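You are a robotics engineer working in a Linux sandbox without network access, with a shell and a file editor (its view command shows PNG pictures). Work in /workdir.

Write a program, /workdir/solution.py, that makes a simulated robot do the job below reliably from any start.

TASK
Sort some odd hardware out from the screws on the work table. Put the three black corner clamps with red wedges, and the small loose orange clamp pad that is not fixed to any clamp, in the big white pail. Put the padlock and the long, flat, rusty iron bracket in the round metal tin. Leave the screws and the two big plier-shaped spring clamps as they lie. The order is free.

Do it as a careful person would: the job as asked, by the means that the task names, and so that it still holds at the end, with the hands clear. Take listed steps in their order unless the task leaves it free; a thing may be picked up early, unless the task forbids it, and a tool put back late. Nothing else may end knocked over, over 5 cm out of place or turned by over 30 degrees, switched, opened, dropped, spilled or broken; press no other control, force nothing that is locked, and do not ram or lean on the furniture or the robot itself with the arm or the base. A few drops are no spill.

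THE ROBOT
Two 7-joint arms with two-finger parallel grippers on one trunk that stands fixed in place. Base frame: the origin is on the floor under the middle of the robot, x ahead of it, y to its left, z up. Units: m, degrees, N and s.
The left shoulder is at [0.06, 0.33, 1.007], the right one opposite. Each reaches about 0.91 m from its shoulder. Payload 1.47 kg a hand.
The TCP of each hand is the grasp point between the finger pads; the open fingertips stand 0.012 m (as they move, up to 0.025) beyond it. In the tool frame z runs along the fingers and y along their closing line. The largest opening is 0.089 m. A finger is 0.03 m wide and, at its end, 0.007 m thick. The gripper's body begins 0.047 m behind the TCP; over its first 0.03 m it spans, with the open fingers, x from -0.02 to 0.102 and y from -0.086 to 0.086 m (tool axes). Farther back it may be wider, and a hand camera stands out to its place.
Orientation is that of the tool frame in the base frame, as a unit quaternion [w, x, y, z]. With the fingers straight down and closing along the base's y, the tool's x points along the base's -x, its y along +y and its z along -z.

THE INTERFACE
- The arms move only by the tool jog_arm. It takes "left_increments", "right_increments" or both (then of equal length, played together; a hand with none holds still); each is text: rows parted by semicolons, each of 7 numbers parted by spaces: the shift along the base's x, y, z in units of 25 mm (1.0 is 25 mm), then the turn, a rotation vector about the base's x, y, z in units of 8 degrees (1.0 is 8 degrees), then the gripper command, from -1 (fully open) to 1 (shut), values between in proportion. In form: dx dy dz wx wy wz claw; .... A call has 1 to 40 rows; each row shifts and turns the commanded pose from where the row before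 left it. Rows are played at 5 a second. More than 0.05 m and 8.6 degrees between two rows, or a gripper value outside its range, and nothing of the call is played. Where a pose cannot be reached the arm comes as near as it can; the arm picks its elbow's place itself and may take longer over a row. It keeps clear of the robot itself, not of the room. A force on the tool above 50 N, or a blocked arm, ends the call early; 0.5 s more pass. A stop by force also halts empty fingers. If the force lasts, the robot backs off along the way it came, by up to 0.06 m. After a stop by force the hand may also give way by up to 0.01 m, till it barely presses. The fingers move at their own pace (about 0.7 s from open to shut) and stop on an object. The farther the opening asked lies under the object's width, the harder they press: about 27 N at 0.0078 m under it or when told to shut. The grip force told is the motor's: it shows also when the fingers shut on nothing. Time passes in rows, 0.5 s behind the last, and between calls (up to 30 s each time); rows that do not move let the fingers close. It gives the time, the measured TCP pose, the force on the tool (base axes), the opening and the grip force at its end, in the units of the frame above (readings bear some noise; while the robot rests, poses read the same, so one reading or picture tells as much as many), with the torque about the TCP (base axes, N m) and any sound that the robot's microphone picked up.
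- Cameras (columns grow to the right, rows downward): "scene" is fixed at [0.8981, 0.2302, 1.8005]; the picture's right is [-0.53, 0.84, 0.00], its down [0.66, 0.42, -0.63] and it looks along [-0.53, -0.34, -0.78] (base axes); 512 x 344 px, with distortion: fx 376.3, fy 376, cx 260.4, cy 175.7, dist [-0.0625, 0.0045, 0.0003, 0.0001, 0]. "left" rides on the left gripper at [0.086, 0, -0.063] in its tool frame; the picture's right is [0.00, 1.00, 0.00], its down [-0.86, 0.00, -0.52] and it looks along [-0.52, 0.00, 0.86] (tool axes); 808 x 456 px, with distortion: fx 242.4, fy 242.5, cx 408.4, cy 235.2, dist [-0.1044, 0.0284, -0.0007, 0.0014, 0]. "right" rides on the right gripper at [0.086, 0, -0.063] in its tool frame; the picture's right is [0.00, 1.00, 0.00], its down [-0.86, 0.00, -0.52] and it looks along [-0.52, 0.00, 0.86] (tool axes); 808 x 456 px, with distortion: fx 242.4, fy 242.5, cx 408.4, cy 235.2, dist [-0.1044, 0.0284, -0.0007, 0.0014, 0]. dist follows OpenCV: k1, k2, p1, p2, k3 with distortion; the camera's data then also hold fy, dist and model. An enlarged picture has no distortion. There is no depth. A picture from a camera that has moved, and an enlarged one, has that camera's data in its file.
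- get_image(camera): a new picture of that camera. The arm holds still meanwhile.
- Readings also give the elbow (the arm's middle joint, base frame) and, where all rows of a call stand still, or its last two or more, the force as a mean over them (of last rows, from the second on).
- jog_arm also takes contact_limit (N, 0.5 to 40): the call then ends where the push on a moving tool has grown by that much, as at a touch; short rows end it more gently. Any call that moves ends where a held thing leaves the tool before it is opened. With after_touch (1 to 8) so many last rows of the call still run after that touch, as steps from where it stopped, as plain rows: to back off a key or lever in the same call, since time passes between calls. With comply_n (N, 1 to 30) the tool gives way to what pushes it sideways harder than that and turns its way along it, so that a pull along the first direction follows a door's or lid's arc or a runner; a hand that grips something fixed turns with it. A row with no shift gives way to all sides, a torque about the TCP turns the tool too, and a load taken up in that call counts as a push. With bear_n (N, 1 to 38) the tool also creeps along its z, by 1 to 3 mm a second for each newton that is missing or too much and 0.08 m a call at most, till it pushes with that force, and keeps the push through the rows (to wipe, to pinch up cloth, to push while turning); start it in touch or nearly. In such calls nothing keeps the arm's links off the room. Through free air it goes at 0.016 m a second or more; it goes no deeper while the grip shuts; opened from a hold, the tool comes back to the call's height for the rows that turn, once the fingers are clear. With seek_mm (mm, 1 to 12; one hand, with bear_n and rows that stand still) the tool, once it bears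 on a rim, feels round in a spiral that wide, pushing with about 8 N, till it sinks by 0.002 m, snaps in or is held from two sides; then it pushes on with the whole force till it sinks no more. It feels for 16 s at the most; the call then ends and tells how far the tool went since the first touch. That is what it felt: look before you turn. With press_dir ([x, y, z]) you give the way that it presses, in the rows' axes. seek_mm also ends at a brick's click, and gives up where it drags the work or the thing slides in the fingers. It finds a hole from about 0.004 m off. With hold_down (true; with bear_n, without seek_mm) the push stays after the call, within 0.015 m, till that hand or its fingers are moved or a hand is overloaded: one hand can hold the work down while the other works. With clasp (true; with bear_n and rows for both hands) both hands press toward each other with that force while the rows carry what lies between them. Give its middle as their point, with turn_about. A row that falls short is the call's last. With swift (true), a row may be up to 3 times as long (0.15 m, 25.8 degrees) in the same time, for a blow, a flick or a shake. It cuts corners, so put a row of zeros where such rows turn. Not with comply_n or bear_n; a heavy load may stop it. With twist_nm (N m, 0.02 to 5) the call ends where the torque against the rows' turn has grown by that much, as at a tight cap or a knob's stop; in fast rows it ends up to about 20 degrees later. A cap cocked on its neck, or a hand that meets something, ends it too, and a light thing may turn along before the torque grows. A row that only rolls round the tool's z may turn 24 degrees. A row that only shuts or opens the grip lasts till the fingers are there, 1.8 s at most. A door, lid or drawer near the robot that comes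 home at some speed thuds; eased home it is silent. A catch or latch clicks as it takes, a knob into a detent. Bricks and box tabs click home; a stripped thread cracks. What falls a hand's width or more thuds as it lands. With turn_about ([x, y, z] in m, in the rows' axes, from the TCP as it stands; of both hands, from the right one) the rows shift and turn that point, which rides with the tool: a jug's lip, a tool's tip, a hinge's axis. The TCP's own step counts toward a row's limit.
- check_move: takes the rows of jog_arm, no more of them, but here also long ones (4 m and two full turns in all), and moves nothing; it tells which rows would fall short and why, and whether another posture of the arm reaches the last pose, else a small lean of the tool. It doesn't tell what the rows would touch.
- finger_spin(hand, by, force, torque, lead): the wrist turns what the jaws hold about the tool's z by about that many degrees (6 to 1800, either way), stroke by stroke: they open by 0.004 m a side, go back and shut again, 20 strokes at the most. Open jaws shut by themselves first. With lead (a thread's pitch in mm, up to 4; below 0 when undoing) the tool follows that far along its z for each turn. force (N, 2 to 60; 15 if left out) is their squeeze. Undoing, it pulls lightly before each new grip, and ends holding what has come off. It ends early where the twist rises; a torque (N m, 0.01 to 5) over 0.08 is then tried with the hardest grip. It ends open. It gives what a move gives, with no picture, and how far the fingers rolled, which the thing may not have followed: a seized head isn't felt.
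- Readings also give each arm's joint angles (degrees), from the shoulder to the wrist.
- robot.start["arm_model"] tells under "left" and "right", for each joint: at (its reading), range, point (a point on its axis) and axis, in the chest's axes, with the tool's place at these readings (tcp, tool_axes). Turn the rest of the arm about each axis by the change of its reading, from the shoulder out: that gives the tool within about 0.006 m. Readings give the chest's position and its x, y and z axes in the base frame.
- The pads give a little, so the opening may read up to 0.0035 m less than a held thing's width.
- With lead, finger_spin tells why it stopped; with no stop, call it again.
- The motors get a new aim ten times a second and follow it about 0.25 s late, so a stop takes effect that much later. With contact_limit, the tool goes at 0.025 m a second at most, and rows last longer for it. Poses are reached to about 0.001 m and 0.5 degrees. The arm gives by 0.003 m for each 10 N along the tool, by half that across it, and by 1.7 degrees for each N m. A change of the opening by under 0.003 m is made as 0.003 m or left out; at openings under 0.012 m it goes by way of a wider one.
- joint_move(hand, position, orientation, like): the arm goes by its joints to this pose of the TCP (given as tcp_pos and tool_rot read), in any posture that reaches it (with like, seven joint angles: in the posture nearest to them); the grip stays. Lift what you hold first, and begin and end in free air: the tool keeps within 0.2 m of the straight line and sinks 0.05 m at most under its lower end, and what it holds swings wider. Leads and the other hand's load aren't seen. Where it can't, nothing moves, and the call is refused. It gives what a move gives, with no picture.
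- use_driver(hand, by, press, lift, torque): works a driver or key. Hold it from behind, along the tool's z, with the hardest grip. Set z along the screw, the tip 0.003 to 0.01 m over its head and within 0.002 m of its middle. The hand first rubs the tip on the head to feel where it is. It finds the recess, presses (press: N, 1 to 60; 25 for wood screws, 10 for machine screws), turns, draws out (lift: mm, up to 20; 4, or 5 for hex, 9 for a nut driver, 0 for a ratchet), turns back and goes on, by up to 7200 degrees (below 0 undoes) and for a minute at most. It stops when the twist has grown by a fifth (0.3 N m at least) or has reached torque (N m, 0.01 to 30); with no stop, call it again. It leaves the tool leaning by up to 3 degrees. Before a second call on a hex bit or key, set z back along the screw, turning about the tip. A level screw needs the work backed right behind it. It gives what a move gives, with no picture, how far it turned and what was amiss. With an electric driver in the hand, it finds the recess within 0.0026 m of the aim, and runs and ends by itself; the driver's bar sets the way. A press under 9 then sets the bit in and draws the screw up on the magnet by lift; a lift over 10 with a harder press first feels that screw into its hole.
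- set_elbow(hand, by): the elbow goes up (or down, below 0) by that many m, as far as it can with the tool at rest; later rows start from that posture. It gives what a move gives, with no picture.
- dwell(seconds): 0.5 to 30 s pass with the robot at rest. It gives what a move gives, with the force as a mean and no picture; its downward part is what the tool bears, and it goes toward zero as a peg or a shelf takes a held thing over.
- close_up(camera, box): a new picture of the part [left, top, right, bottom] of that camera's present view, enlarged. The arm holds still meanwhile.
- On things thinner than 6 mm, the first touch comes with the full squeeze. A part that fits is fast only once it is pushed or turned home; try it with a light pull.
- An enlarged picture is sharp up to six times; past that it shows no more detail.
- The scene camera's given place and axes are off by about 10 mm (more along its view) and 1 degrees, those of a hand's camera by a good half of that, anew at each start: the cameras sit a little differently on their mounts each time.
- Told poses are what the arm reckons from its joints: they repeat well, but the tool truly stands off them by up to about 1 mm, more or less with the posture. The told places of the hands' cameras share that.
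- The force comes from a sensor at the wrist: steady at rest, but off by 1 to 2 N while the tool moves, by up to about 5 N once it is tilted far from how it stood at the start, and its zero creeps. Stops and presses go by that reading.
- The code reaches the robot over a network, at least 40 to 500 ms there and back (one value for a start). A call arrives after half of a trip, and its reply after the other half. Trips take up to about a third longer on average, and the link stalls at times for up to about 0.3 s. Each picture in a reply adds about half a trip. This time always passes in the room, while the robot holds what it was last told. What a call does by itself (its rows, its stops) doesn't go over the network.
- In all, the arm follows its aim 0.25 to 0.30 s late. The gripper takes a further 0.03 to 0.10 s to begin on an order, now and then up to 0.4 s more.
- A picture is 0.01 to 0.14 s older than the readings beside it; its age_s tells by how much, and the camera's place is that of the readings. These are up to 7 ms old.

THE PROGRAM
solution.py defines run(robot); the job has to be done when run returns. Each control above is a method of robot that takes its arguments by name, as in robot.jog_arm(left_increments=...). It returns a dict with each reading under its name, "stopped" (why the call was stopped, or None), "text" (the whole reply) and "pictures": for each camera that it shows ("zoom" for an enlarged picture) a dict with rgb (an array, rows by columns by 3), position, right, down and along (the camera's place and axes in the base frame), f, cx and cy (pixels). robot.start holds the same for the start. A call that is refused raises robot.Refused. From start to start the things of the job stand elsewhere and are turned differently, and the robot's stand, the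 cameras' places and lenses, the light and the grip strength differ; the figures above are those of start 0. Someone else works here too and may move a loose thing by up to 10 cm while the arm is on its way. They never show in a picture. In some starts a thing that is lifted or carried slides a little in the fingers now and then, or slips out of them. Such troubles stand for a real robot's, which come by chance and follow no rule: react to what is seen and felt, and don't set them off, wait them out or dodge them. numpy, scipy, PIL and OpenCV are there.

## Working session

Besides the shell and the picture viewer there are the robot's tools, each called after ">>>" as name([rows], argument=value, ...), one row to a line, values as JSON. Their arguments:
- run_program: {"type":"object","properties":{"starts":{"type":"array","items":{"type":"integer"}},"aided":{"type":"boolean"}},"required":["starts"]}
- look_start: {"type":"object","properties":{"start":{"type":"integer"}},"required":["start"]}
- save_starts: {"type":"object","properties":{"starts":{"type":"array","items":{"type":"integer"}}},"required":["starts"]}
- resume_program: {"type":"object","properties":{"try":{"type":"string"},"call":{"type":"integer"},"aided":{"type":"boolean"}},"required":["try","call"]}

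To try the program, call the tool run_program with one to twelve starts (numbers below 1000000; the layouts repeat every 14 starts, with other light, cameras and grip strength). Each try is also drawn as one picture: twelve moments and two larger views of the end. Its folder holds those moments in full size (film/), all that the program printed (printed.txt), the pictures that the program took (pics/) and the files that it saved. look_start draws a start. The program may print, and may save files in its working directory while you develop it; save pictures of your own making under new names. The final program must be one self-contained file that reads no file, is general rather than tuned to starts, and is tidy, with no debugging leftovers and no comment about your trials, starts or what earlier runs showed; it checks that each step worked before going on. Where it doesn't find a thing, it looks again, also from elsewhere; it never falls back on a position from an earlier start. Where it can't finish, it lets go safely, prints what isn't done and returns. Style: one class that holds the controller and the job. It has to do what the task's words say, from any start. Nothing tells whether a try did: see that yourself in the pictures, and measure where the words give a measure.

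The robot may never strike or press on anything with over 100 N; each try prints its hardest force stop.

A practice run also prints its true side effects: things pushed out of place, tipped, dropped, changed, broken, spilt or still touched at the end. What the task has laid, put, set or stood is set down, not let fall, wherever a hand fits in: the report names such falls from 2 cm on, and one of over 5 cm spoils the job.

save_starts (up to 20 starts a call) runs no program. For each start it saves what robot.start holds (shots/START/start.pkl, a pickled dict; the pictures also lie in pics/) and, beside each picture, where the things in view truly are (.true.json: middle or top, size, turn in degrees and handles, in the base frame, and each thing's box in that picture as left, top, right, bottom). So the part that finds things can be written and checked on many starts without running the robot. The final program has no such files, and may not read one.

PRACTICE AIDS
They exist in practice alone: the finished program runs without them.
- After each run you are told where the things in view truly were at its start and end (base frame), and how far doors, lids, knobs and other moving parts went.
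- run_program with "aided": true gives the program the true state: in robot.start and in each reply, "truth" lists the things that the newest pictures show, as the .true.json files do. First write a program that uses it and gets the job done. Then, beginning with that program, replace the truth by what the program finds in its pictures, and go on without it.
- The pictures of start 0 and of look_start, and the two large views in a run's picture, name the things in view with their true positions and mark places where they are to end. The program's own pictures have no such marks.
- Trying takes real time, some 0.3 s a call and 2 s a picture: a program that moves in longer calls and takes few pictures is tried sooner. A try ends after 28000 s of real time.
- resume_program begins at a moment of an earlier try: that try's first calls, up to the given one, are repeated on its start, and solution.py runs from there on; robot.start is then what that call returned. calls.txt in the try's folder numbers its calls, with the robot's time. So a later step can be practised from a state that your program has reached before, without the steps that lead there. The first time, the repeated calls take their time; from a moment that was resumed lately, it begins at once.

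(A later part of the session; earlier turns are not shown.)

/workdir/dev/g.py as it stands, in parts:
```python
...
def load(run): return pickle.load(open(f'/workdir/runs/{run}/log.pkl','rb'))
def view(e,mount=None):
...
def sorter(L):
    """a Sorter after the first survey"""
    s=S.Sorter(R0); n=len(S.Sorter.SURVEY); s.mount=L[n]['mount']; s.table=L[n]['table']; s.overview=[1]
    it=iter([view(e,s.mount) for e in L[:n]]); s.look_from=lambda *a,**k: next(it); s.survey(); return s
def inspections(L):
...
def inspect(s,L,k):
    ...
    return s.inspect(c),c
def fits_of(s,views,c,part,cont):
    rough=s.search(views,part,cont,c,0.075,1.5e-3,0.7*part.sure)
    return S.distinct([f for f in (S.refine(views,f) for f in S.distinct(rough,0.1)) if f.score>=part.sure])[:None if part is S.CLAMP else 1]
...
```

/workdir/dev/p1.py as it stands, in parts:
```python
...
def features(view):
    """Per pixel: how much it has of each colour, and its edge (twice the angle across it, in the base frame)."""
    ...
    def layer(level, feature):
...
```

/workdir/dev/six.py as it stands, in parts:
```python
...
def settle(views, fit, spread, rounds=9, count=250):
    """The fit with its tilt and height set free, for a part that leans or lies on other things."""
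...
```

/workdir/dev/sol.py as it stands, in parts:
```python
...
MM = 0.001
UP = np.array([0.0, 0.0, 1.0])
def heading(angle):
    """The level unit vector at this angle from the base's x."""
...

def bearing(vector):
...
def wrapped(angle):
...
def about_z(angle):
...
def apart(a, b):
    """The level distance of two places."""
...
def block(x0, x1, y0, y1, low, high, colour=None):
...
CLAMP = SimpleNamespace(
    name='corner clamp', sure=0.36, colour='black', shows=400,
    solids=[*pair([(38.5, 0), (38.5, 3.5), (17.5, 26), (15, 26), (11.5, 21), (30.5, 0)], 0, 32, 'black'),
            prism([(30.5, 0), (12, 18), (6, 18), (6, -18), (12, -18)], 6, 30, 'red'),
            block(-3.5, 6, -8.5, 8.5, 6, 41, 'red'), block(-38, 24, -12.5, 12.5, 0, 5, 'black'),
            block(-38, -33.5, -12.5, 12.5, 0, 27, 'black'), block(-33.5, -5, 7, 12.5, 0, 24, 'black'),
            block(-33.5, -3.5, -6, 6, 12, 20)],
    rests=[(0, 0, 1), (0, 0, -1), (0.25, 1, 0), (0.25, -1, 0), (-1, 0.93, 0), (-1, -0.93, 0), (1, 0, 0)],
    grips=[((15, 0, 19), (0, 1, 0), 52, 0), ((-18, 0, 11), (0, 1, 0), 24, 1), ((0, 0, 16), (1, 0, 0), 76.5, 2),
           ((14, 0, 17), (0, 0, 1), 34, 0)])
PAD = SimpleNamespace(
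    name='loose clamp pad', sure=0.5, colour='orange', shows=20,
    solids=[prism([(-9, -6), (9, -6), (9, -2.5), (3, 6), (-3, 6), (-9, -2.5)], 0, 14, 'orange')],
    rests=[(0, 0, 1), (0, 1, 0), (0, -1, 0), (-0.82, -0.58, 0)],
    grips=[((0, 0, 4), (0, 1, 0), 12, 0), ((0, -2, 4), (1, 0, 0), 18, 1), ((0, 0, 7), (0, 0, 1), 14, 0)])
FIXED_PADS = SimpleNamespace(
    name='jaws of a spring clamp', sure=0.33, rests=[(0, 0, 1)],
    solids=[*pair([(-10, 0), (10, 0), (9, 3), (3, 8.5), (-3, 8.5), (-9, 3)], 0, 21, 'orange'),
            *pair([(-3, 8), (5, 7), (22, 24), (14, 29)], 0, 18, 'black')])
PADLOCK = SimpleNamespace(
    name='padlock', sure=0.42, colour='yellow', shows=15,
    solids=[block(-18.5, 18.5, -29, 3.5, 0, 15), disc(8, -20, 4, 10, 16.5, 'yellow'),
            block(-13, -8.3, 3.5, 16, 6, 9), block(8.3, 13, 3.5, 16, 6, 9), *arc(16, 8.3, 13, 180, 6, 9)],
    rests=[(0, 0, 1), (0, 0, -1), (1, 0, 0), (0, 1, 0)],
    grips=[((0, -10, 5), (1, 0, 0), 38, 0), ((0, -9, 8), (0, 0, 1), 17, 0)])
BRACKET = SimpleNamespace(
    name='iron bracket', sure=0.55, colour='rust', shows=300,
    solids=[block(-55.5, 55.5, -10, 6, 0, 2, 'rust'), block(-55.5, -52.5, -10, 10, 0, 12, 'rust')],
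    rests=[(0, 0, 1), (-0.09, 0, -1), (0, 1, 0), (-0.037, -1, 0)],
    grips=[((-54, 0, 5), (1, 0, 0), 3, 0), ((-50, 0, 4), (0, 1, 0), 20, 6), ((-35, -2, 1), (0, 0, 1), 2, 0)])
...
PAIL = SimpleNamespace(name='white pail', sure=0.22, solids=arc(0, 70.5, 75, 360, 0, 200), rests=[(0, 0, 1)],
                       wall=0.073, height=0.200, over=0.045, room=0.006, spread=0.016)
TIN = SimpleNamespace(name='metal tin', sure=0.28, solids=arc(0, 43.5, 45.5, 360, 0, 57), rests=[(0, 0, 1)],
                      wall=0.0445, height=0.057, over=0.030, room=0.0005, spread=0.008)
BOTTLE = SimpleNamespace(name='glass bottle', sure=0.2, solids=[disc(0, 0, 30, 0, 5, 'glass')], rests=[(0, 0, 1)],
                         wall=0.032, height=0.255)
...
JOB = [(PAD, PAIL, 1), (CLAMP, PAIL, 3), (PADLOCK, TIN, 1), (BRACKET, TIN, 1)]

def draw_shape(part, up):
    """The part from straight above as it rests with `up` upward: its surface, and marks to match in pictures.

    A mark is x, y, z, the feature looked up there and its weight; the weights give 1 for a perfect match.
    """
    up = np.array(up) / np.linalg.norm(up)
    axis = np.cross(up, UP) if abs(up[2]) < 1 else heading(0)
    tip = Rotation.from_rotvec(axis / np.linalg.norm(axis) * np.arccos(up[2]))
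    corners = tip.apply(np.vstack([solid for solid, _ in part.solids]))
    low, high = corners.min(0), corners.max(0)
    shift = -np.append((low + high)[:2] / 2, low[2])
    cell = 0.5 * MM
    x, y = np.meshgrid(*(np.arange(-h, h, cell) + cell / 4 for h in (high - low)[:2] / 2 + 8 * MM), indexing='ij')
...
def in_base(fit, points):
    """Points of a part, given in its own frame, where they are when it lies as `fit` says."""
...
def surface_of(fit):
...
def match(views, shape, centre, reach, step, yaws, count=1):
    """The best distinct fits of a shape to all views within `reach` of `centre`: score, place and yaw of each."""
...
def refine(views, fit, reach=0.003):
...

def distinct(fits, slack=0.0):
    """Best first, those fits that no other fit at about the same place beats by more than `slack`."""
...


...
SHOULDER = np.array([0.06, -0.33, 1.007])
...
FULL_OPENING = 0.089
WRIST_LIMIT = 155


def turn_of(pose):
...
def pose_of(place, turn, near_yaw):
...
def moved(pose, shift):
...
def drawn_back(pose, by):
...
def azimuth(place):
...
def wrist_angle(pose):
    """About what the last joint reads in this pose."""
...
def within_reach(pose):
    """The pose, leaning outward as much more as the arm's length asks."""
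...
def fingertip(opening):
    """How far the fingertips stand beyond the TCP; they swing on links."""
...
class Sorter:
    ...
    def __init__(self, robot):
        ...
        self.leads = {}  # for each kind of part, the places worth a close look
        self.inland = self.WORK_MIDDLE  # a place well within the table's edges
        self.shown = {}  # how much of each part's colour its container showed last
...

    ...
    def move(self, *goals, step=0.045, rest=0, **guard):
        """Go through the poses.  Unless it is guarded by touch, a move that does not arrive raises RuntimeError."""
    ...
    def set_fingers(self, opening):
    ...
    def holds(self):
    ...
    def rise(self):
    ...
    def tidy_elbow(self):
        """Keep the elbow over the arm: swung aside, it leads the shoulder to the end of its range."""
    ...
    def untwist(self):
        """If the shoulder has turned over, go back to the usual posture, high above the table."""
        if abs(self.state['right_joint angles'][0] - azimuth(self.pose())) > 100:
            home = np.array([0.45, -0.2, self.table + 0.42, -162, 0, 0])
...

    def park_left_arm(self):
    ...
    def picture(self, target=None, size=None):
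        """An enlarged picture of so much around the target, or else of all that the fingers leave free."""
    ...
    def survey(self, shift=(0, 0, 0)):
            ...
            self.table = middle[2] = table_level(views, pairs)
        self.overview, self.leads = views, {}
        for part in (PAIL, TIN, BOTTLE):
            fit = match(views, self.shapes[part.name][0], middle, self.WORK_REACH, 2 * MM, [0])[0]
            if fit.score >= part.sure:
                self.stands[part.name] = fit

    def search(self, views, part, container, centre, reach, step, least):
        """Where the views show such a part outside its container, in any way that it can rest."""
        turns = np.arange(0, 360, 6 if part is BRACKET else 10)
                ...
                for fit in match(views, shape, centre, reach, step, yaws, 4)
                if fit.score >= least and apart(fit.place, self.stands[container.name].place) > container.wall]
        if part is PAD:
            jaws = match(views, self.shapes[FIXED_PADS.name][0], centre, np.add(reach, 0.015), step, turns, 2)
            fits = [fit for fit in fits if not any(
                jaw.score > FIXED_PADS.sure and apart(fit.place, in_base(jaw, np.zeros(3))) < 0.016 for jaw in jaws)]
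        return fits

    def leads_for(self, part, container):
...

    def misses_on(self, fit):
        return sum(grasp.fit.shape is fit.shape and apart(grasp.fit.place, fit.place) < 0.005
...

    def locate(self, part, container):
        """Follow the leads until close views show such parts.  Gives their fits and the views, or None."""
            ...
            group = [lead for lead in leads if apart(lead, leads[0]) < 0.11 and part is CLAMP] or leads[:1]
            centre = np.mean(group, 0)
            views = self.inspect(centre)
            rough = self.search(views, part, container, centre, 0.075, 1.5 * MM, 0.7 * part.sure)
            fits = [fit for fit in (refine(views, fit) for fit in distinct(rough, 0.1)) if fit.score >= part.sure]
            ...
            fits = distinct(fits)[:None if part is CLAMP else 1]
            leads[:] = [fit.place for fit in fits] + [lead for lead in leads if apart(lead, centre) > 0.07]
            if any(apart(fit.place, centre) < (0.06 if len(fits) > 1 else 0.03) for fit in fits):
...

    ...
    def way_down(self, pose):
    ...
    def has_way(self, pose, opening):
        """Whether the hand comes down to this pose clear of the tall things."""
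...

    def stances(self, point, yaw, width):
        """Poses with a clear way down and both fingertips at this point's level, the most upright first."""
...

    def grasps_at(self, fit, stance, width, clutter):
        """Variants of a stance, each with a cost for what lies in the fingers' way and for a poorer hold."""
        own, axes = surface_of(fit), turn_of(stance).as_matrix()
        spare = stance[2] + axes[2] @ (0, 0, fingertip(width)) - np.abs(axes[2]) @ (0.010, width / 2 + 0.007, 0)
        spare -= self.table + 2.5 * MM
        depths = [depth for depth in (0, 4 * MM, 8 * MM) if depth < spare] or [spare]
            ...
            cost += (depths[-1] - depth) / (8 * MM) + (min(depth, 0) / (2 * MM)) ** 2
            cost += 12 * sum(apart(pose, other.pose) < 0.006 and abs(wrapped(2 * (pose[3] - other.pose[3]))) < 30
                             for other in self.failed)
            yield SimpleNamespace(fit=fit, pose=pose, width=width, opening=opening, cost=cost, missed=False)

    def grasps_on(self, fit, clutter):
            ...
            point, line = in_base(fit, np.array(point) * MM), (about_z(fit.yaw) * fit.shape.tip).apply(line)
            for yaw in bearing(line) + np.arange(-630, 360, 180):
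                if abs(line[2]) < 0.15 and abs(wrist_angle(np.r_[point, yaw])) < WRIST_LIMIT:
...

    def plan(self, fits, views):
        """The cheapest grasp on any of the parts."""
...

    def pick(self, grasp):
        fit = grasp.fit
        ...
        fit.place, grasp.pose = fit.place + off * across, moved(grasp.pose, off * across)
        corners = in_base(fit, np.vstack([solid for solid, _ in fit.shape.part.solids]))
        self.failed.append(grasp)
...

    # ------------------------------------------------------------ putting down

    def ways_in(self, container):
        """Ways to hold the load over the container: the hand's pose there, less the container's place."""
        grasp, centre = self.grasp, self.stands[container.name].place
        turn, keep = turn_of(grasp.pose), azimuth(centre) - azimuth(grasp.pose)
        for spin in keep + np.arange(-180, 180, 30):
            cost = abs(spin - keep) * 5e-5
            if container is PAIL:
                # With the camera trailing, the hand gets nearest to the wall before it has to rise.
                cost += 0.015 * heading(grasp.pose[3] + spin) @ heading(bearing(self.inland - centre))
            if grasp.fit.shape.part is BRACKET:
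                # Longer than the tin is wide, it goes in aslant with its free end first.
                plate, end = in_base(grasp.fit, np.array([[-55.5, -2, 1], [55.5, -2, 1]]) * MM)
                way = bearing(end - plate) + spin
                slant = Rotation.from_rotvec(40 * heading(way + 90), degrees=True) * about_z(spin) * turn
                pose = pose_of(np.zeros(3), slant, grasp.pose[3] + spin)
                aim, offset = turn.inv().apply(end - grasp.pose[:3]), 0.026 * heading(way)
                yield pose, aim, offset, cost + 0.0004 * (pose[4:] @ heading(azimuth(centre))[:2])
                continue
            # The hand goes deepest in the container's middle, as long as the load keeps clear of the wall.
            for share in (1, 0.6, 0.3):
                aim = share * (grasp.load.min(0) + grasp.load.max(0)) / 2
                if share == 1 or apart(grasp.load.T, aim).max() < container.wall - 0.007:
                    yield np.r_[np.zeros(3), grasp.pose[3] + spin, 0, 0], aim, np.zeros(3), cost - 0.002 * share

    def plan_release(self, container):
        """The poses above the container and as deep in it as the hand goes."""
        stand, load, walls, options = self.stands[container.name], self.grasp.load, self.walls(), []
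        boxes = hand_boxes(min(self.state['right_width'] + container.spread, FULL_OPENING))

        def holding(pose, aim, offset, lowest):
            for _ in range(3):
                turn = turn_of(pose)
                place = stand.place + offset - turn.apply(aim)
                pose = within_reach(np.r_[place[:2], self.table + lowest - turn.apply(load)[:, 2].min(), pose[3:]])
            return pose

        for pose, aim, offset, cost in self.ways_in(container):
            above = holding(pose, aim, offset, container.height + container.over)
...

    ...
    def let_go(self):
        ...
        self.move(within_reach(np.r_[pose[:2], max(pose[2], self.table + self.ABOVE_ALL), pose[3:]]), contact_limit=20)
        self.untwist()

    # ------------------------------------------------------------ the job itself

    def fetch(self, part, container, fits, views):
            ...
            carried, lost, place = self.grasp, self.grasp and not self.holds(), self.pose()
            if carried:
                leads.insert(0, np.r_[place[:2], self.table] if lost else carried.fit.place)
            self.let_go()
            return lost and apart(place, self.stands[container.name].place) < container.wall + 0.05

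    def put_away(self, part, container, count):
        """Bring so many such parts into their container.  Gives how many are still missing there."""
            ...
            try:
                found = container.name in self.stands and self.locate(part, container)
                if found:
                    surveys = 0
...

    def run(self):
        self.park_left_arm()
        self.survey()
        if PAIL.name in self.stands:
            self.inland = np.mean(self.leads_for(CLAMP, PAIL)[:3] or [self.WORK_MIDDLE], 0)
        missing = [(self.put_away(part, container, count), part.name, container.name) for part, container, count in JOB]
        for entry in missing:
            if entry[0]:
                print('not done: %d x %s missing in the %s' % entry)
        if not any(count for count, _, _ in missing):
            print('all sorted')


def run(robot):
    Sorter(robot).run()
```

View /workdir/pics/e2.png

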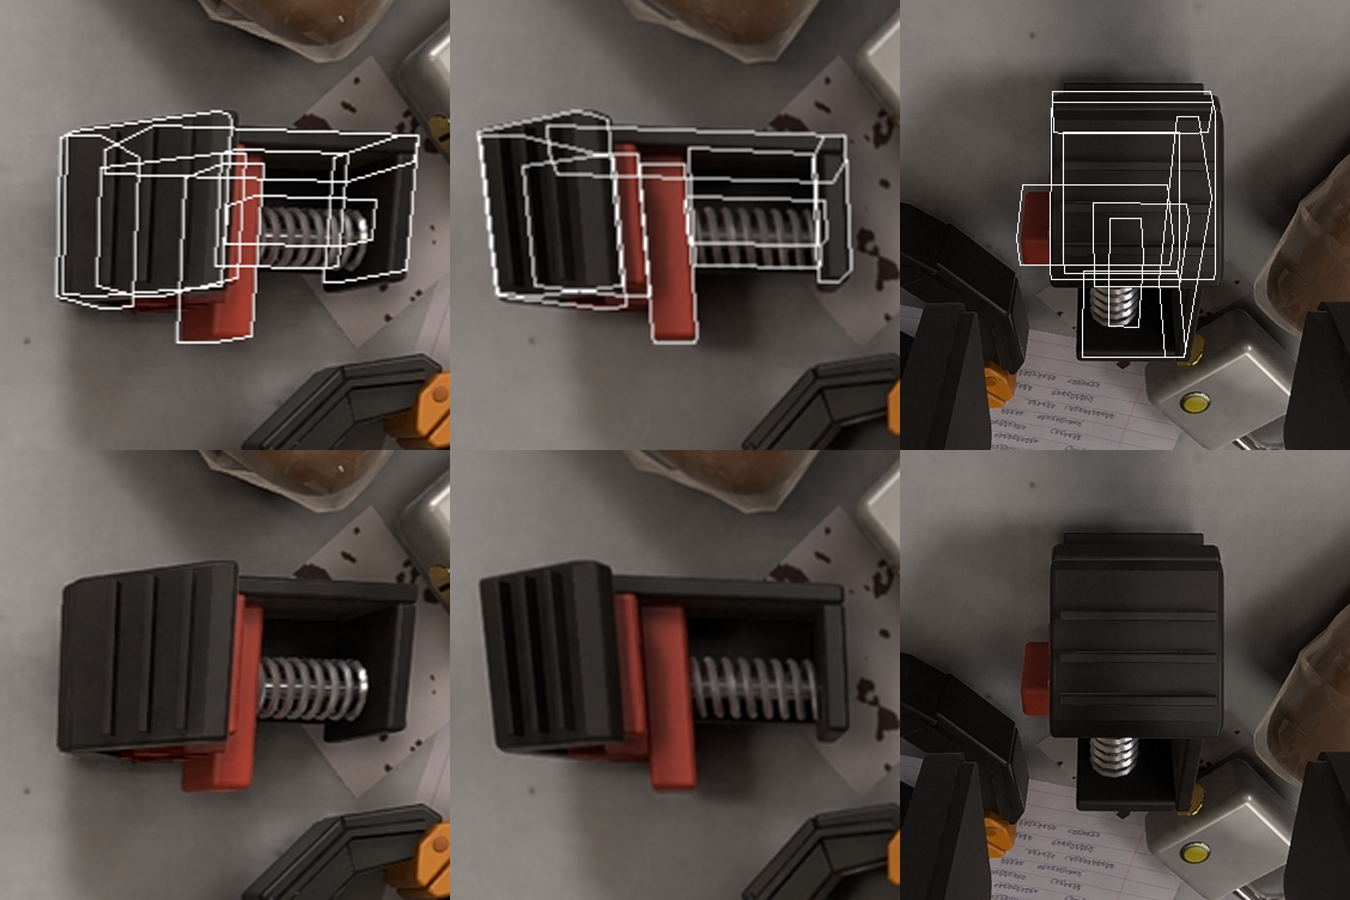

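```bash
cd /workdir/dev; python3 - <<'EOF'
import re
s=open('sol.py').read()
s=s.replace("block(-3.5, 6, -8.5, 8.5, 6, 41, 'red')","block(-3.5, 6, -8.5, 8.5, 6, 41.5, 'red')").replace("block(-33.5, -3.5, -6, 6, 12, 20)","block(-33.5, -3.5, -6, 6, 13, 22)")
s=s.replace("rests=[(0, 0, 1), (0, 0, -1), (0.25, 1, 0)","rests=[(0, 0, 1), (-0.25, 0, -1), (0.25, 1, 0)")
open('sol.py','w').write(s)
EOF
cat > e5.py <<'EOF'
# rank of true places among survey leads
from g import *
TRUE = {'corner clamp': 'corner clamp', 'loose clamp pad': 'orange clamp pad', 'padlock': 'padlock', 'iron bracket': 'rusty iron bracket'}
for run in sys.argv[1:]:
    L=load(run); s=sorter(L); k=7
    while k<len(L):
        if L[k]['tag']!='survey' or k+6>=len(L) or L[k+6]['tag']!='survey': k+=1; continue
        views=[view(e) for e in L[k:k+7]]
        for part,cont,_ in S.JOB:
            ts={tuple(np.round(t['centre'],2)):t for e in L[k:k+7] for t in e['truth'] if t['name']==TRUE[part.name] and S.apart(t['centre'],s.stands[cont.name].place)>cont.wall}.values()
            if not ts or (part.name!=L[k]['part'] and part is not S.PADLOCK): continue
            fits=S.distinct(s.search(views,part,cont,np.r_[s.WORK_MIDDLE[:2],s.table],s.WORK_REACH,2e-3,0.4*part.sure))[:7]
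            print(run,k,part.name[-7:],[t['tilt'] for t in ts],' '.join('%s%.2f(%.2f,%.2f)'%('*' if min(S.apart(t['centre'],f.place) for t in ts)<0.025 else '',f.score,*f.place[:2]) for f in fits),flush=True)
        k+=7
EOF
(python3 e5.py 017_start8 017_start9 > /tmp/a.txt &  python3 e5.py 017_start10 017_start11 > /tmp/b.txt; wait); cat /tmp/a.txt /tmp/b.txt; grep -A8 "^984 plan" ../runs/017_start11/detail.txt | cut -c1-170
```

```text
017_start8 73 r clamp [166] *0.31(0.73,-0.19) 0.18(0.48,0.27) 0.15(0.85,-0.19) 0.15(0.63,-0.32)
017_start8 73 padlock [0] *0.53(0.64,-0.34) 0.49(0.85,0.10) 0.44(0.84,0.15) 0.42(0.83,-0.14) 0.41(0.86,0.03) 0.37(0.84,0.05) 0.36(0.60,-0.34)
017_start8 101 padlock [0] *0.54(0.64,-0.34) 0.50(0.85,0.10) 0.46(0.86,0.06) 0.43(0.83,-0.14) 0.39(0.84,0.03) 0.36(0.60,-0.34) 0.35(0.61,-0.31)
017_start9 14 amp pad [90] *0.51(0.45,-0.07) 0.31(0.63,0.02) 0.26(0.68,-0.30) 0.24(0.33,-0.39)
017_start9 14 padlock [0] *0.53(0.69,-0.30) 0.42(0.87,-0.12) 0.41(0.88,0.09) 0.37(0.86,-0.16) 0.36(0.88,0.20) 0.35(0.73,-0.31) 0.35(0.88,-0.08)
017_start9 54 r clamp [0] *0.54(0.59,-0.19) 0.16(0.85,-0.06) 0.15(0.51,-0.28)
017_start9 54 padlock [0] *0.52(0.69,-0.30) 0.42(0.87,-0.12) 0.42(0.88,0.09) 0.36(0.86,-0.17) 0.36(0.88,-0.08) 0.35(0.52,-0.30) 0.34(0.73,-0.31)
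017_start10 14 amp pad [90] *0.42(0.61,-0.12) 0.29(0.68,-0.03)
017_start10 14 padlock [0] *0.48(0.74,-0.37) 0.39(0.57,-0.35) 0.34(0.88,-0.35) 0.32(0.74,-0.16) 0.31(0.77,0.29) 0.30(0.74,-0.34) 0.28(0.58,0.28)
017_start10 75 r clamp [90] *0.33(0.76,-0.11) 0.17(0.58,0.27) 0.16(0.73,-0.26) 0.15(0.65,-0.15) 0.15(0.62,-0.33) 0.15(0.56,-0.33)
017_start10 75 padlock [0] *0.50(0.74,-0.37) 0.38(0.57,-0.35) 0.34(0.88,-0.35) 0.32(0.77,0.29) 0.31(0.88,-0.31) 0.30(0.58,0.28) 0.30(0.64,-0.19)
017_start10 85 r clamp [90] *0.35(0.76,-0.11) 0.16(0.73,-0.26) 0.15(0.65,-0.16) 0.15(0.85,0.27) 0.15(0.55,-0.33) 0.15(0.58,0.27)
017_start10 85 padlock [0] *0.50(0.74,-0.37) 0.39(0.57,-0.34) 0.33(0.88,-0.35) 0.32(0.43,-0.35) 0.31(0.65,-0.19) 0.31(0.76,-0.13) 0.30(0.74,-0.34)
017_start10 106 padlock [91] *0.40(0.67,-0.30) 0.38(0.57,-0.35) 0.34(0.88,-0.35) 0.31(0.77,0.29) 0.31(0.58,0.28) 0.27(0.86,0.29) 0.25(0.87,-0.06)
017_start11 62 r clamp [90] *0.42(0.63,-0.22) 0.16(0.62,-0.16) 0.16(0.85,-0.06)
017_start11 62 padlock [0] *0.53(0.69,-0.29) 0.43(0.87,-0.12) 0.42(0.88,0.10) 0.38(0.65,-0.30) 0.35(0.88,-0.08) 0.35(0.66,-0.26) 0.34(0.57,0.28)
984 plan cost 34.0 w 38 open 45 [0.635, -0.259, 0.829, -221.0, -6.038, 5.248] tip 5
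992 hover 0.61 r0 (0.615,-0.241,48) e(-1.7,1.3,-2,t0) shift [-1.5  2.5]
999 fingers 0 0.0381 z 0.8288 [-1.4, -0.1, -0.5] [28, 38, -30, 91, 26, 64, 30]
1004 carried [0.485, -0.18, 0.919, -206.506, 0.0, 0.0] [48, 0, -28, 125, 0, 55, 46]
1005 stand 0.31 r0 (0.466,-0.170,0) e(-1.0,-0.0,90,t0)
1011 touch at +0.5 [-2.3, -0.9, -0.1] , as far along as the tool got
padlock: it did not go into the metal tin
1020 touch at +0.6 [-1.4, 0.0, -0.5] , as far along as the tool got
1022 fingers 0.048 0.0483 z 0.8288 [-1.3, 0.1, -1.1] [27, 37, -28, 91, 25, 63, 31]
```

```bash
cd /workdir/dev; cat > e6.py <<'EOF'
from g import *
for r in (0.66,0.7,0.74,0.78,0.8,0.82):
    p=S.SHOULDER*[1,1,0]+[r,0,0]
    a=S.within_reach(np.r_[p[:2],0.83,-180,0,0]); h=S.within_reach(np.r_[p[:2],1.09,-180,0,0]); pose=np.r_[p[:2],1.18,-180,15,0]
    for _ in range(2): pose=S.within_reach(np.r_[np.r_[p[:2],1.18]-S.turn_of(pose).apply(S.CAMERA_ON_HAND),-180,15,0])
    print(r,a[4],h[4],pose)
L=load('017_start11'); s=sorter(L)
k=[k for k in inspections(L) if L[k]['part']=='padlock'][5]
views,c=inspect(s,L,k); f=fits_of(s,views,c,S.PADLOCK,S.TIN)[0]
corners=S.in_base(f,np.vstack([x for x,_ in S.PADLOCK.solids]))
s.state=dict(s.state,right_width=0.038)
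for sl in (-11,-8,-4,0,4,8,11):
  for lean in (0,8,-8):
    yaw=-222; pt=S.in_base(f,np.array([0,-10,5])*1e-3)+sl*1e-3*S.heading(yaw)
    pose=np.r_[pt[:2],0.829,yaw,(lean*S.heading(yaw))[:2]]
    s.grasp=S.SimpleNamespace(fit=f,pose=pose,load=S.turn_of(pose).inv().apply(corners-pose[:3]))
    a,d=s.plan_release(S.TIN); print(sl,lean,'off %.0f'%(1000*S.apart(a,s.stands['metal tin'].place)),'lowest %.0f'%(1000*(d[2]+S.turn_of(d).apply(s.grasp.load)[:,2].min()-s.table)),end=' | ')
  print()
EOF
python3 e6.py
```

```text
0.66 0.0 9.0 [   0.653   -0.33     1.097 -180.      15.       0.   ]
0.7 0.0 16.0 [   0.693   -0.33     1.097 -180.      15.       0.   ]
0.74 8.0 24.0 [   0.733   -0.33     1.097 -180.      15.       0.   ]
0.78 18.0 33.0 [   0.781   -0.33     1.091 -180.      21.       0.   ]
0.8 23.0 38.0 [   0.807   -0.33     1.087 -180.      26.       0.   ]
0.82 29.0 43.0 [   0.834   -0.33     1.084 -180.      31.       0.   ]
-11 0 off 13 lowest 19 | -11 8 off 17 lowest 15 | -11 -8 off 23 lowest 51 | 
-8 0 off 11 lowest 19 | -8 8 off 14 lowest 15 | -8 -8 off 20 lowest 51 | 
-4 0 off 14 lowest 19 | -4 8 off 6 lowest 7 | -4 -8 off 16 lowest 17 | 
0 0 off 6 lowest 9 | 0 8 off 6 lowest 7 | 0 -8 off 8 lowest 7 | 
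4 0 off 6 lowest 9 | 4 8 off 2 lowest 9 | 4 -8 off 5 lowest 7 | 
8 0 off 2 lowest 9 | 8 8 off 1 lowest 9 | 8 -8 off 5 lowest 5 | 
11 0 off 1 lowest 9 | 11 8 off 4 lowest 9 | 11 -8 off 2 lowest 5 | 
```

```bash
cd /workdir/dev; python3 - <<'EOF'
s=open('sol.py').read()
def rep(a,b,n=1):
    global s
    assert s.count(a)==n,(a,s.count(a)); s=s.replace(a,b)
rep("((14, 0, 17), (0, 0, 1), 34, 0)])","((10, 0, 20), (0, 0, 1), 41.5, 0)])")
rep("((0, -2, 4), (1, 0, 0), 18, 1)","((0, -5.5, 4), (1, 0, 0), 18, 1)")
rep('''def draw_shape(part, up):''','''def corners_of(part):
    return np.vstack([solid for solid, _ in part.solids])


def draw_shape(part, up):''')
rep("tip.apply(np.vstack([solid for solid, _ in part.solids]))","tip.apply(corners_of(part))")
rep("in_base(fit, np.vstack([solid for solid, _ in fit.shape.part.solids]))","in_base(fit, corners_of(fit.shape.part))")
rep('''def distinct(fits, slack=0.0):''','''def settle(views, fit, table, spread):
    """The fit with its tilt and height set free, for a part that leans or lies on other things."""
    part, marks, chance = fit.shape.part, fit.shape.marks, np.random.default_rng(0)
    names, layers = np.unique([mark[3] for mark in marks], return_inverse=True)
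    spots = fit.place + about_z(fit.yaw).apply([mark[:3] for mark in marks])
    weights, middle = np.array([mark[4] for mark in marks]), spots.mean(0)

    def placed(points, trials):
        turns = Rotation.from_rotvec(trials[:, 3:], degrees=True).as_matrix()
        return (points - middle) @ turns.transpose(0, 2, 1) + middle + trials[:, None, :3]

    def scores(trials, stacks):
        points, shown = placed(spots, trials), 0
        for view, stack in zip(views, stacks):
            x, y, z = ((points - view.place) @ view.axes @ view.lens.T).transpose(2, 0, 1)
            rows, columns = (np.clip(a / z + 0.5, 0, n - 1).astype(int) for a, n in zip((y, x), stack.shape[1:]))
            shown = shown + stack[layers, rows, columns] / len(views)
        spin = np.where(names[layers] == 'edge', np.exp(-2j * np.radians(fit.yaw + trials[:, 5:])), 1)
        lift = placed(in_base(fit, corners_of(part)), trials)[..., 2].min(1) - table
        return (shown * spin * weights).real.sum(1) - np.maximum(lift, -20 * (lift + MM))

    best, scatter = np.zeros((1, 6)), spread * np.array([4 * MM, 4 * MM, 6 * MM, 15, 15, 8])
    for blur in (2.5, 1.0):
        maps = [[cv2.GaussianBlur(view.features[name], (0, 0), blur) for name in names] for view in views]
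        stacks = [np.array([layer.view('c8')[..., 0] if layer.ndim == 3 else layer for layer in own]) for own in maps]
        for _ in range(5):
            trials = np.vstack([best, chance.choice(best, 250) + scatter * chance.normal(size=(250, 6))])
            best, scatter = trials[np.argsort(-scores(trials, stacks))[:10]], 0.75 * scatter
    turn = Rotation.from_rotvec(best[0, 3:], degrees=True) * about_z(fit.yaw) * fit.shape.tip
    shape = draw_shape(part, turn.inv().apply(UP))
    yaw = bearing((turn * shape.tip.inv()).apply(heading(0)))
    origin = placed(in_base(fit, np.zeros((1, 3))), best)[0, 0]
    return SimpleNamespace(shape=shape, yaw=yaw, place=origin - about_z(yaw).apply(shape.shift))


def distinct(fits, slack=0.0):''')
rep("WRIST_LIMIT = 155\n","WRIST_LIMIT = 155\nREACH = 0.83  # from the shoulder, over the table\n")
rep('''        """If the shoulder has turned over, go back to the usual posture, high above the table."""
        if abs(self.state['right_joint angles'][0] - azimuth(self.pose())) > 100:''','''        """If the shoulder or the wrist has turned over, go back to the usual posture, high above the table."""
        joints = self.state['right_joint angles']
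        if abs(joints[0] - azimuth(self.pose())) > 100 or abs(joints[4]) > 100 or joints[5] < -20:''')
rep('''        self.overview, self.leads = views, {}
        for part in (PAIL, TIN, BOTTLE):
            fit = match(views, self.shapes[part.name][0], middle, self.WORK_REACH, 2 * MM, [0])[0]
            if fit.score >= part.sure:
                self.stands[part.name] = fit
''','''        self.overview, self.leads = views, {}
        for part in (PAIL, TIN, BOTTLE):
            fit = match(views, self.shapes[part.name][0], middle, self.WORK_REACH, 2 * MM, [0])[0]
            if fit.score >= part.sure:
                self.stands[part.name] = fit
        if self.inland is None and PAIL.name in self.stands:
            self.inland = np.mean(self.leads_for(CLAMP, PAIL)[:3] or [self.WORK_MIDDLE], 0)
''')
rep("self.inland = self.WORK_MIDDLE  # a place","self.inland = None  # a place")
rep('''                if fit.score >= least and apart(fit.place, self.stands[container.name].place) > container.wall]
''','''                if fit.score >= least and apart(fit.place, SHOULDER) < REACH
                and apart(fit.place, self.stands[container.name].place) > container.wall]
''')
rep('''        if part is PAD:
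            jaws = match(views, self.shapes[FIXED_PADS.name][0], centre, np.add(reach, 0.015), step, turns, 2)
            fits = [fit for fit in fits if not any(
                jaw.score > FIXED_PADS.sure and apart(fit.place, in_base(jaw, np.zeros(3))) < 0.016 for jaw in jaws)]
        return fits
''','''        return self.loose(fits, views, centre, reach, step) if part is PAD else fits

    def loose(self, pads, views, centre, reach, step):
        """Those of the pads that do not sit in the jaws of a spring clamp."""
        jaws = match(views, self.shapes[FIXED_PADS.name][0], centre, np.add(reach, 0.015), step, range(0, 360, 10), 2)
        return [pad for pad in pads if not any(
            jaw.score > FIXED_PADS.sure and apart(pad.place, in_base(jaw, np.zeros(3))) < 0.016 for jaw in jaws)]
''') if 0 else None
a=s.index("    def misses_on(self, fit):"); b=s.index("    def locate(self")
s=s[:a]+'''    def failures_on(self, fit, *ends):
        """The failed grasps, of these kinds, on a part that lay just as this one does."""
        return [grasp for grasp in self.failed if grasp.end in ends and apart(grasp.fit.place, fit.place) < 0.005
                and (grasp.fit.shape.tip.inv() * about_z(fit.yaw - grasp.fit.yaw) * fit.shape.tip).magnitude() < 0.3]

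    def parts_in(self, views, part, container, centre):
        """The parts of this kind that close views show, flat on the table or else leaning on something."""
        rough = self.search(views, part, container, centre, 0.075, 1.5 * MM, 0.6 * part.sure)
        fits = [refine(views, fit) for fit in distinct(rough, 0.1)[:10]]
        for fit in distinct(fits, 0.1):
            if fit.score < 1.5 * part.sure:
                fits.append(refine(views, settle(views, settle(views, fit, self.table, 1), self.table, 0.4)))
                fits[-1].score -= 0.02
        fits = [fit for fit in fits if fit.score >= part.sure]
        for fit in fits:
            fit.score -= 0.04 * len(self.failures_on(fit, 'missed'))
        return distinct(fits)[:None if part is CLAMP else 1]

'''+s[b:]
a=s.index("            rough = self.search(views, part, container, centre, 0.075, 1.5 * MM, 0.7"); b=s.index("            leads[:] = [fit.place for fit in fits] + [lead")
s=s[:a]+"            fits = self.parts_in(views, part, container, centre)\n"+s[b:]
a=s.index("    def stances(self"); b=s.index("    def grasps_at(self")
s=s[:a]+'''    def stances(self, point, line, yaw, width):
        """Poses with a clear way down and both fingertips as low as this point, those true to the line first."""
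        along, across = heading(yaw)[:2], heading(yaw + 90)[:2]
        slope = np.degrees(np.arctan(line[2] / (line[:2] @ across)))
        for pitch, roll in self.LEANS:
            pose = within_reach(np.r_[point + 0.07 * UP, yaw, pitch * along + (slope + roll) * across])
            askew = pose[4:] @ across - slope
            pose[:3] = point - fingertip(width) * turn_of(pose).apply(UP) - abs(np.radians(askew)) * width / 2 * UP
            if self.has_way(pose, width + 0.010):
                yield pose, (pitch ** 2 + 4 * askew ** 2 + (slope + roll) ** 2 / 10) / 50

'''+s[b:]
rep('''            cost += 12 * sum(apart(pose, other.pose) < 0.006 and abs(wrapped(2 * (pose[3] - other.pose[3]))) < 30
                             for other in self.failed)
            yield SimpleNamespace(fit=fit, pose=pose, width=width, opening=opening, cost=cost, missed=False)
''','''            cost += sum(2 + 10 * (apart(pose, other.pose) < 0.006) for other in failures
                        if abs(wrapped(2 * (pose[3] - other.pose[3]))) < 30)
            yield SimpleNamespace(fit=fit, pose=pose, width=width, opening=opening, cost=cost, slack=max(depth, 0))
''')
rep('''        own, axes = surface_of(fit), turn_of(stance).as_matrix()
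''','''        own, axes = surface_of(fit), turn_of(stance).as_matrix()
        failures = self.failures_on(fit, 'blocked', 'missed')
''')
a=s.index("            for yaw in bearing(line) + np.arange(-630"); b=s.index("    def plan(self, fits")
s=s[:a]+'''            if abs(line[2]) > 0.55 or point[2] < self.table + 1.5 * MM:
                continue
            drawback += 3 * sum(other.end == 'missed' and other.width == width * MM for other in self.failed)
            for yaw in bearing(line) + np.arange(-630, 360, 180):
                if abs(wrist_angle(np.r_[point, yaw])) < WRIST_LIMIT:
                    for stance, awkward in islice(self.stances(point, line, yaw, width * MM), 3):
                        for grasp in self.grasps_at(fit, stance, width * MM, clutter):
                            grasp.cost += drawback + awkward
                            yield grasp

'''+s[b:]
a=s.index("    def pick(self, grasp):"); b=s.index("    # ------------------------------------------------------------ putting down")
s=s[:a]+'''    def give_up(self, grasp, end, why):
        grasp.end = end
        self.failed.append(grasp)
        raise RuntimeError(why)

    def check_aim(self, grasp):
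        """From just above it, see that the part still lies there, and centre the fingers on it."""
        fit, across = grasp.fit, heading(grasp.pose[3] + 90)
        again = refine([self.picture(fit.place + 0.01 * UP, 2.4 * fit.shape.radius)], fit, 0.008)
        off = (again.place - fit.place) @ across
        if again.score > 0.5 * fit.score and abs(off) < 0.004 and apart(again.place, fit.place) < 0.007:
            fit.place, grasp.pose = fit.place + off * across, moved(grasp.pose, off * across)
        elif not self.failures_on(fit, 'unseen'):
            # If a second inspection finds it in the same place, it is merely hard to make out from here.
            self.give_up(grasp, 'unseen', 'it is no longer where it was seen')

    def pick(self, grasp):
        way = self.way_down(grasp.pose)
        self.opening = grasp.opening
        self.move(way[0])
        self.tidy_elbow()
        self.move(*way[1:], rest=1)
        self.check_aim(grasp)
        self.move(drawn_back(grasp.pose, self.HOVER), step=0.01)
        self.move(grasp.pose, step=0.005, contact_limit=4)
        if self.state['stopped']:
            if self.pose()[2] > grasp.pose[2] + max(0.003, grasp.slack):
                self.give_up(grasp, 'blocked', 'the fingers met something on the way down')
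            self.move(drawn_back(self.pose(), 0.0015))
        grasp.pose = self.pose()
        grasp.load = turn_of(grasp.pose).inv().apply(in_base(grasp.fit, corners_of(grasp.fit.shape.part)) - grasp.pose[:3])
        self.set_fingers(0)
        if not self.holds() or not 0.8 * grasp.width - 0.0015 < self.state['right_width'] < grasp.width + 0.005:
            self.set_fingers(grasp.opening)
            self.give_up(grasp, 'missed', 'the fingers did not close on it as planned')
        self.grasp = grasp
        self.move(within_reach(drawn_back(grasp.pose, 0.075)), step=0.02)
        if not self.holds():
            self.give_up(grasp, 'missed', 'it slipped from the fingers')

'''+s[b:]
rep('''        grasp.load = turn_of(grasp.pose).inv().apply(in_base(grasp.fit, corners_of(grasp.fit.shape.part)) - grasp.pose[:3])
''','''        corners = in_base(grasp.fit, corners_of(grasp.fit.shape.part))
        grasp.load = turn_of(grasp.pose).inv().apply(corners - grasp.pose[:3])
''')
a=s.index("    def ways_in(self"); b=s.index("    def plan_release(self")
s=s[:a]+'''    def ways_in(self, container):
        """Ways to hold the load over the container.

        Each is the hand's attitude, a point of the load, where that point goes from the container's axis, and a cost.
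        """
        grasp, centre = self.grasp, self.stands[container.name].place
        turn, keep = turn_of(grasp.pose), azimuth(centre) - azimuth(grasp.pose)
        middle = (grasp.load.min(0) + grasp.load.max(0)) / 2

        def dipping(way, angle, spin):
            """The attitude that dips the load toward this way."""
            slant = Rotation.from_rotvec(angle * heading(way + spin + 90), degrees=True) * about_z(spin) * turn
            return pose_of(np.zeros(3), slant, grasp.pose[3] + spin)

        for spin in keep + np.arange(-180, 180, 30):
            cost = abs(spin - keep) * 5e-5
            if grasp.fit.shape.part is BRACKET:
                # Longer than the tin is wide, it goes in aslant with its free end first.
                plate, end = in_base(grasp.fit, np.array([[-55.5, -2, 1], [55.5, -2, 1]]) * MM)
                way = bearing(end - plate)
                pose = dipping(way, 40 + np.degrees(np.arcsin((end - plate)[2] / 0.111)), spin)
                aim, offset = turn.inv().apply(end - grasp.pose[:3]), 0.026 * heading(way + spin)
                yield pose, aim, offset, cost + 0.0004 * (pose[4:] @ heading(azimuth(centre))[:2])
                continue
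            if container is PAIL:
                # With the camera trailing, the hand gets nearest to the wall before it has to rise.
                cost += 0.015 * heading(grasp.pose[3] + spin) @ heading(bearing(self.inland - centre))
            else:
                # A load that is held by one end may get deeper with the other end dipped.
                yield dipping(bearing(turn.apply(middle)), 25, spin), middle, np.zeros(3), cost + 0.015
            # The hand goes deepest in the container's middle, as long as the load keeps clear of the wall.
            for share in (1, 0.6, 0.3):
                if share == 1 or apart(grasp.load.T, share * middle).max() < container.wall - 0.007:
                    upright = np.r_[np.zeros(3), grasp.pose[3] + spin, 0, 0]
                    yield upright, share * middle, np.zeros(3), cost - 0.002 * share

'''+s[b:]
rep('''            if carried:
                leads.insert(0, np.r_[place[:2], self.table] if lost else carried.fit.place)
''','''            if carried:
                leads.insert(0, np.r_[place[:2], self.table] if lost else carried.fit.place)
            else:
                leads.append(leads.pop(0))
''')
rep('''            try:
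                found = container''','''            try:
                self.untwist()
                found = container''')
a=s.index("    def run(self):"); b=s.index("def run(robot):")
s=s[:a]+'''    def run(self):
        missing = {part.name: count for part, _, count in JOB}
        try:
            self.park_left_arm()
            # What resists at first gets a second turn when its neighbours are out of the way.
            for part, container, _ in 2 * JOB[:-1] + 2 * JOB[-1:]:
                if missing[part.name]:
                    missing[part.name] = self.put_away(part, container, missing[part.name])
        except (RuntimeError, self.robot.Refused) as trouble:
            print('cannot go on:', trouble)
        for part, container, _ in JOB:
            if missing[part.name]:
                print('not done: %d x %s missing in the %s' % (missing[part.name], part.name, container.name))
        if not any(missing.values()):
            print('all sorted')


'''+s[b:]
rep("leads[:] = [fit.place for fit in fits] + [lead for lead","leads[:] = [np.r_[fit.place[:2], self.table] for fit in fits] + [lead for lead")
rep("            leads[:] = [np.r_[fit.place[:2], self.table] for fit in fits] + [lead for lead in leads if apart(lead, centre) > 0.07]","            leads[:] = [fit.place for fit in fits] + [lead for lead in leads if apart(lead, centre) > 0.07]")
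rep("            centre = np.mean(group, 0)\n","            centre = np.r_[np.mean(group, 0)[:2], self.table]\n")
rep("leads.insert(0, np.r_[place[:2], self.table] if lost else carried.fit.place)","leads.insert(0, place[:3] if lost else carried.fit.place)")
open('sol.py','w').write(s)
g=open('g.py').read()
g=g.replace("s.overview=[1]\n","s.overview=[1]; s.inland=np.array([.65,-.15,.8])\n")
a=g.index("def fits_of"); b=g.index("def draw")
g=g[:a]+"def fits_of(s,views,c,part,cont): return s.parts_in(views,part,cont,c)\n"+g[b:]
open('g.py','w').write(g)
EOF
awk 'length>120{print FILENAME": "FNR}' sol.py; cat d2.py; cat t12.py | head -60
```

```text
from g import *
for run in sys.argv[1:]:
    L=load(run); s=sorter(L)
    for i,k in enumerate(inspections(L)):
        part,cont=PARTS[L[k]['part']]; t=time.time()
        views,c=inspect(s,L,k); fits=fits_of(s,views,c,part,cont); t1=time.time()
        try: g=s.plan(fits,views); print(run,i,part.name,'%.1f w%.0f o%.0f'%(g.cost,g.width*1e3,g.opening*1e3),g.pose,'tip %.0f'%(1e3*(g.pose[2]-s.table-S.fingertip(g.width))),'%.1f %.1f'%(t1-t,time.time()-t1))
        except RuntimeError as e: print(run,i,e)
from fake import *
for run in sys.argv[1:]:
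    f=Fake(run); s=S.Sorter(f); L=f.log
    V=lambda tag:[S.make_view(e[3]['pictures']['zoom'],s.mount) for e in L if e[0]==tag]
    it=iter(V('survey')+[V('survey')[0]]); s.SURVEY=s.SURVEY[:6]
    s.picture=lambda *a: next(it)
    t=time.time(); s.survey(); print(run,'survey',round(time.time()-t,1),s.table,[(round(x.score,2),x.place) for x in s.stands.values()])
    s.inland=np.mean(s.leads_for(S.CLAMP,S.PAIL)[:3],0)
    for part,c,tag in ((S.PAD,S.PAIL,'orange clamp pad'),(S.PADLOCK,S.TIN,'padlock'),(S.BRACKET,S.TIN,'rusty iron bracket'),(S.CLAMP,S.PAIL,'corner clamp')):
        t=time.time(); print(part.name,np.array(s.leads_for(part,c))[:,:2].tolist(),round(time.time()-t,1)); it=iter(V(tag)); t=time.time()
        fits,views=s.locate(part,c); t1=time.time(); g=s.plan(fits,views); t2=time.time()
        print('  ',[(round(x.score,2),x.yaw) for x in fits],'cost %.1f w %.3f open %.3f'%(g.cost,g.width,g.opening),g.pose,'%.1f %.1f'%(t1-t,t2-t1))
        it=iter([views[-1]]); f.want=lambda:g.width; s.pick(g); t=time.time()
        mv=S.Sorter.move; s.check_stand=lambda c:0; print('  ',*s.plan_release(c),round(time.time()-t,1)); s.put_in(c); print('   t',round(s.state['t']),round(time.time()-t,1))
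```

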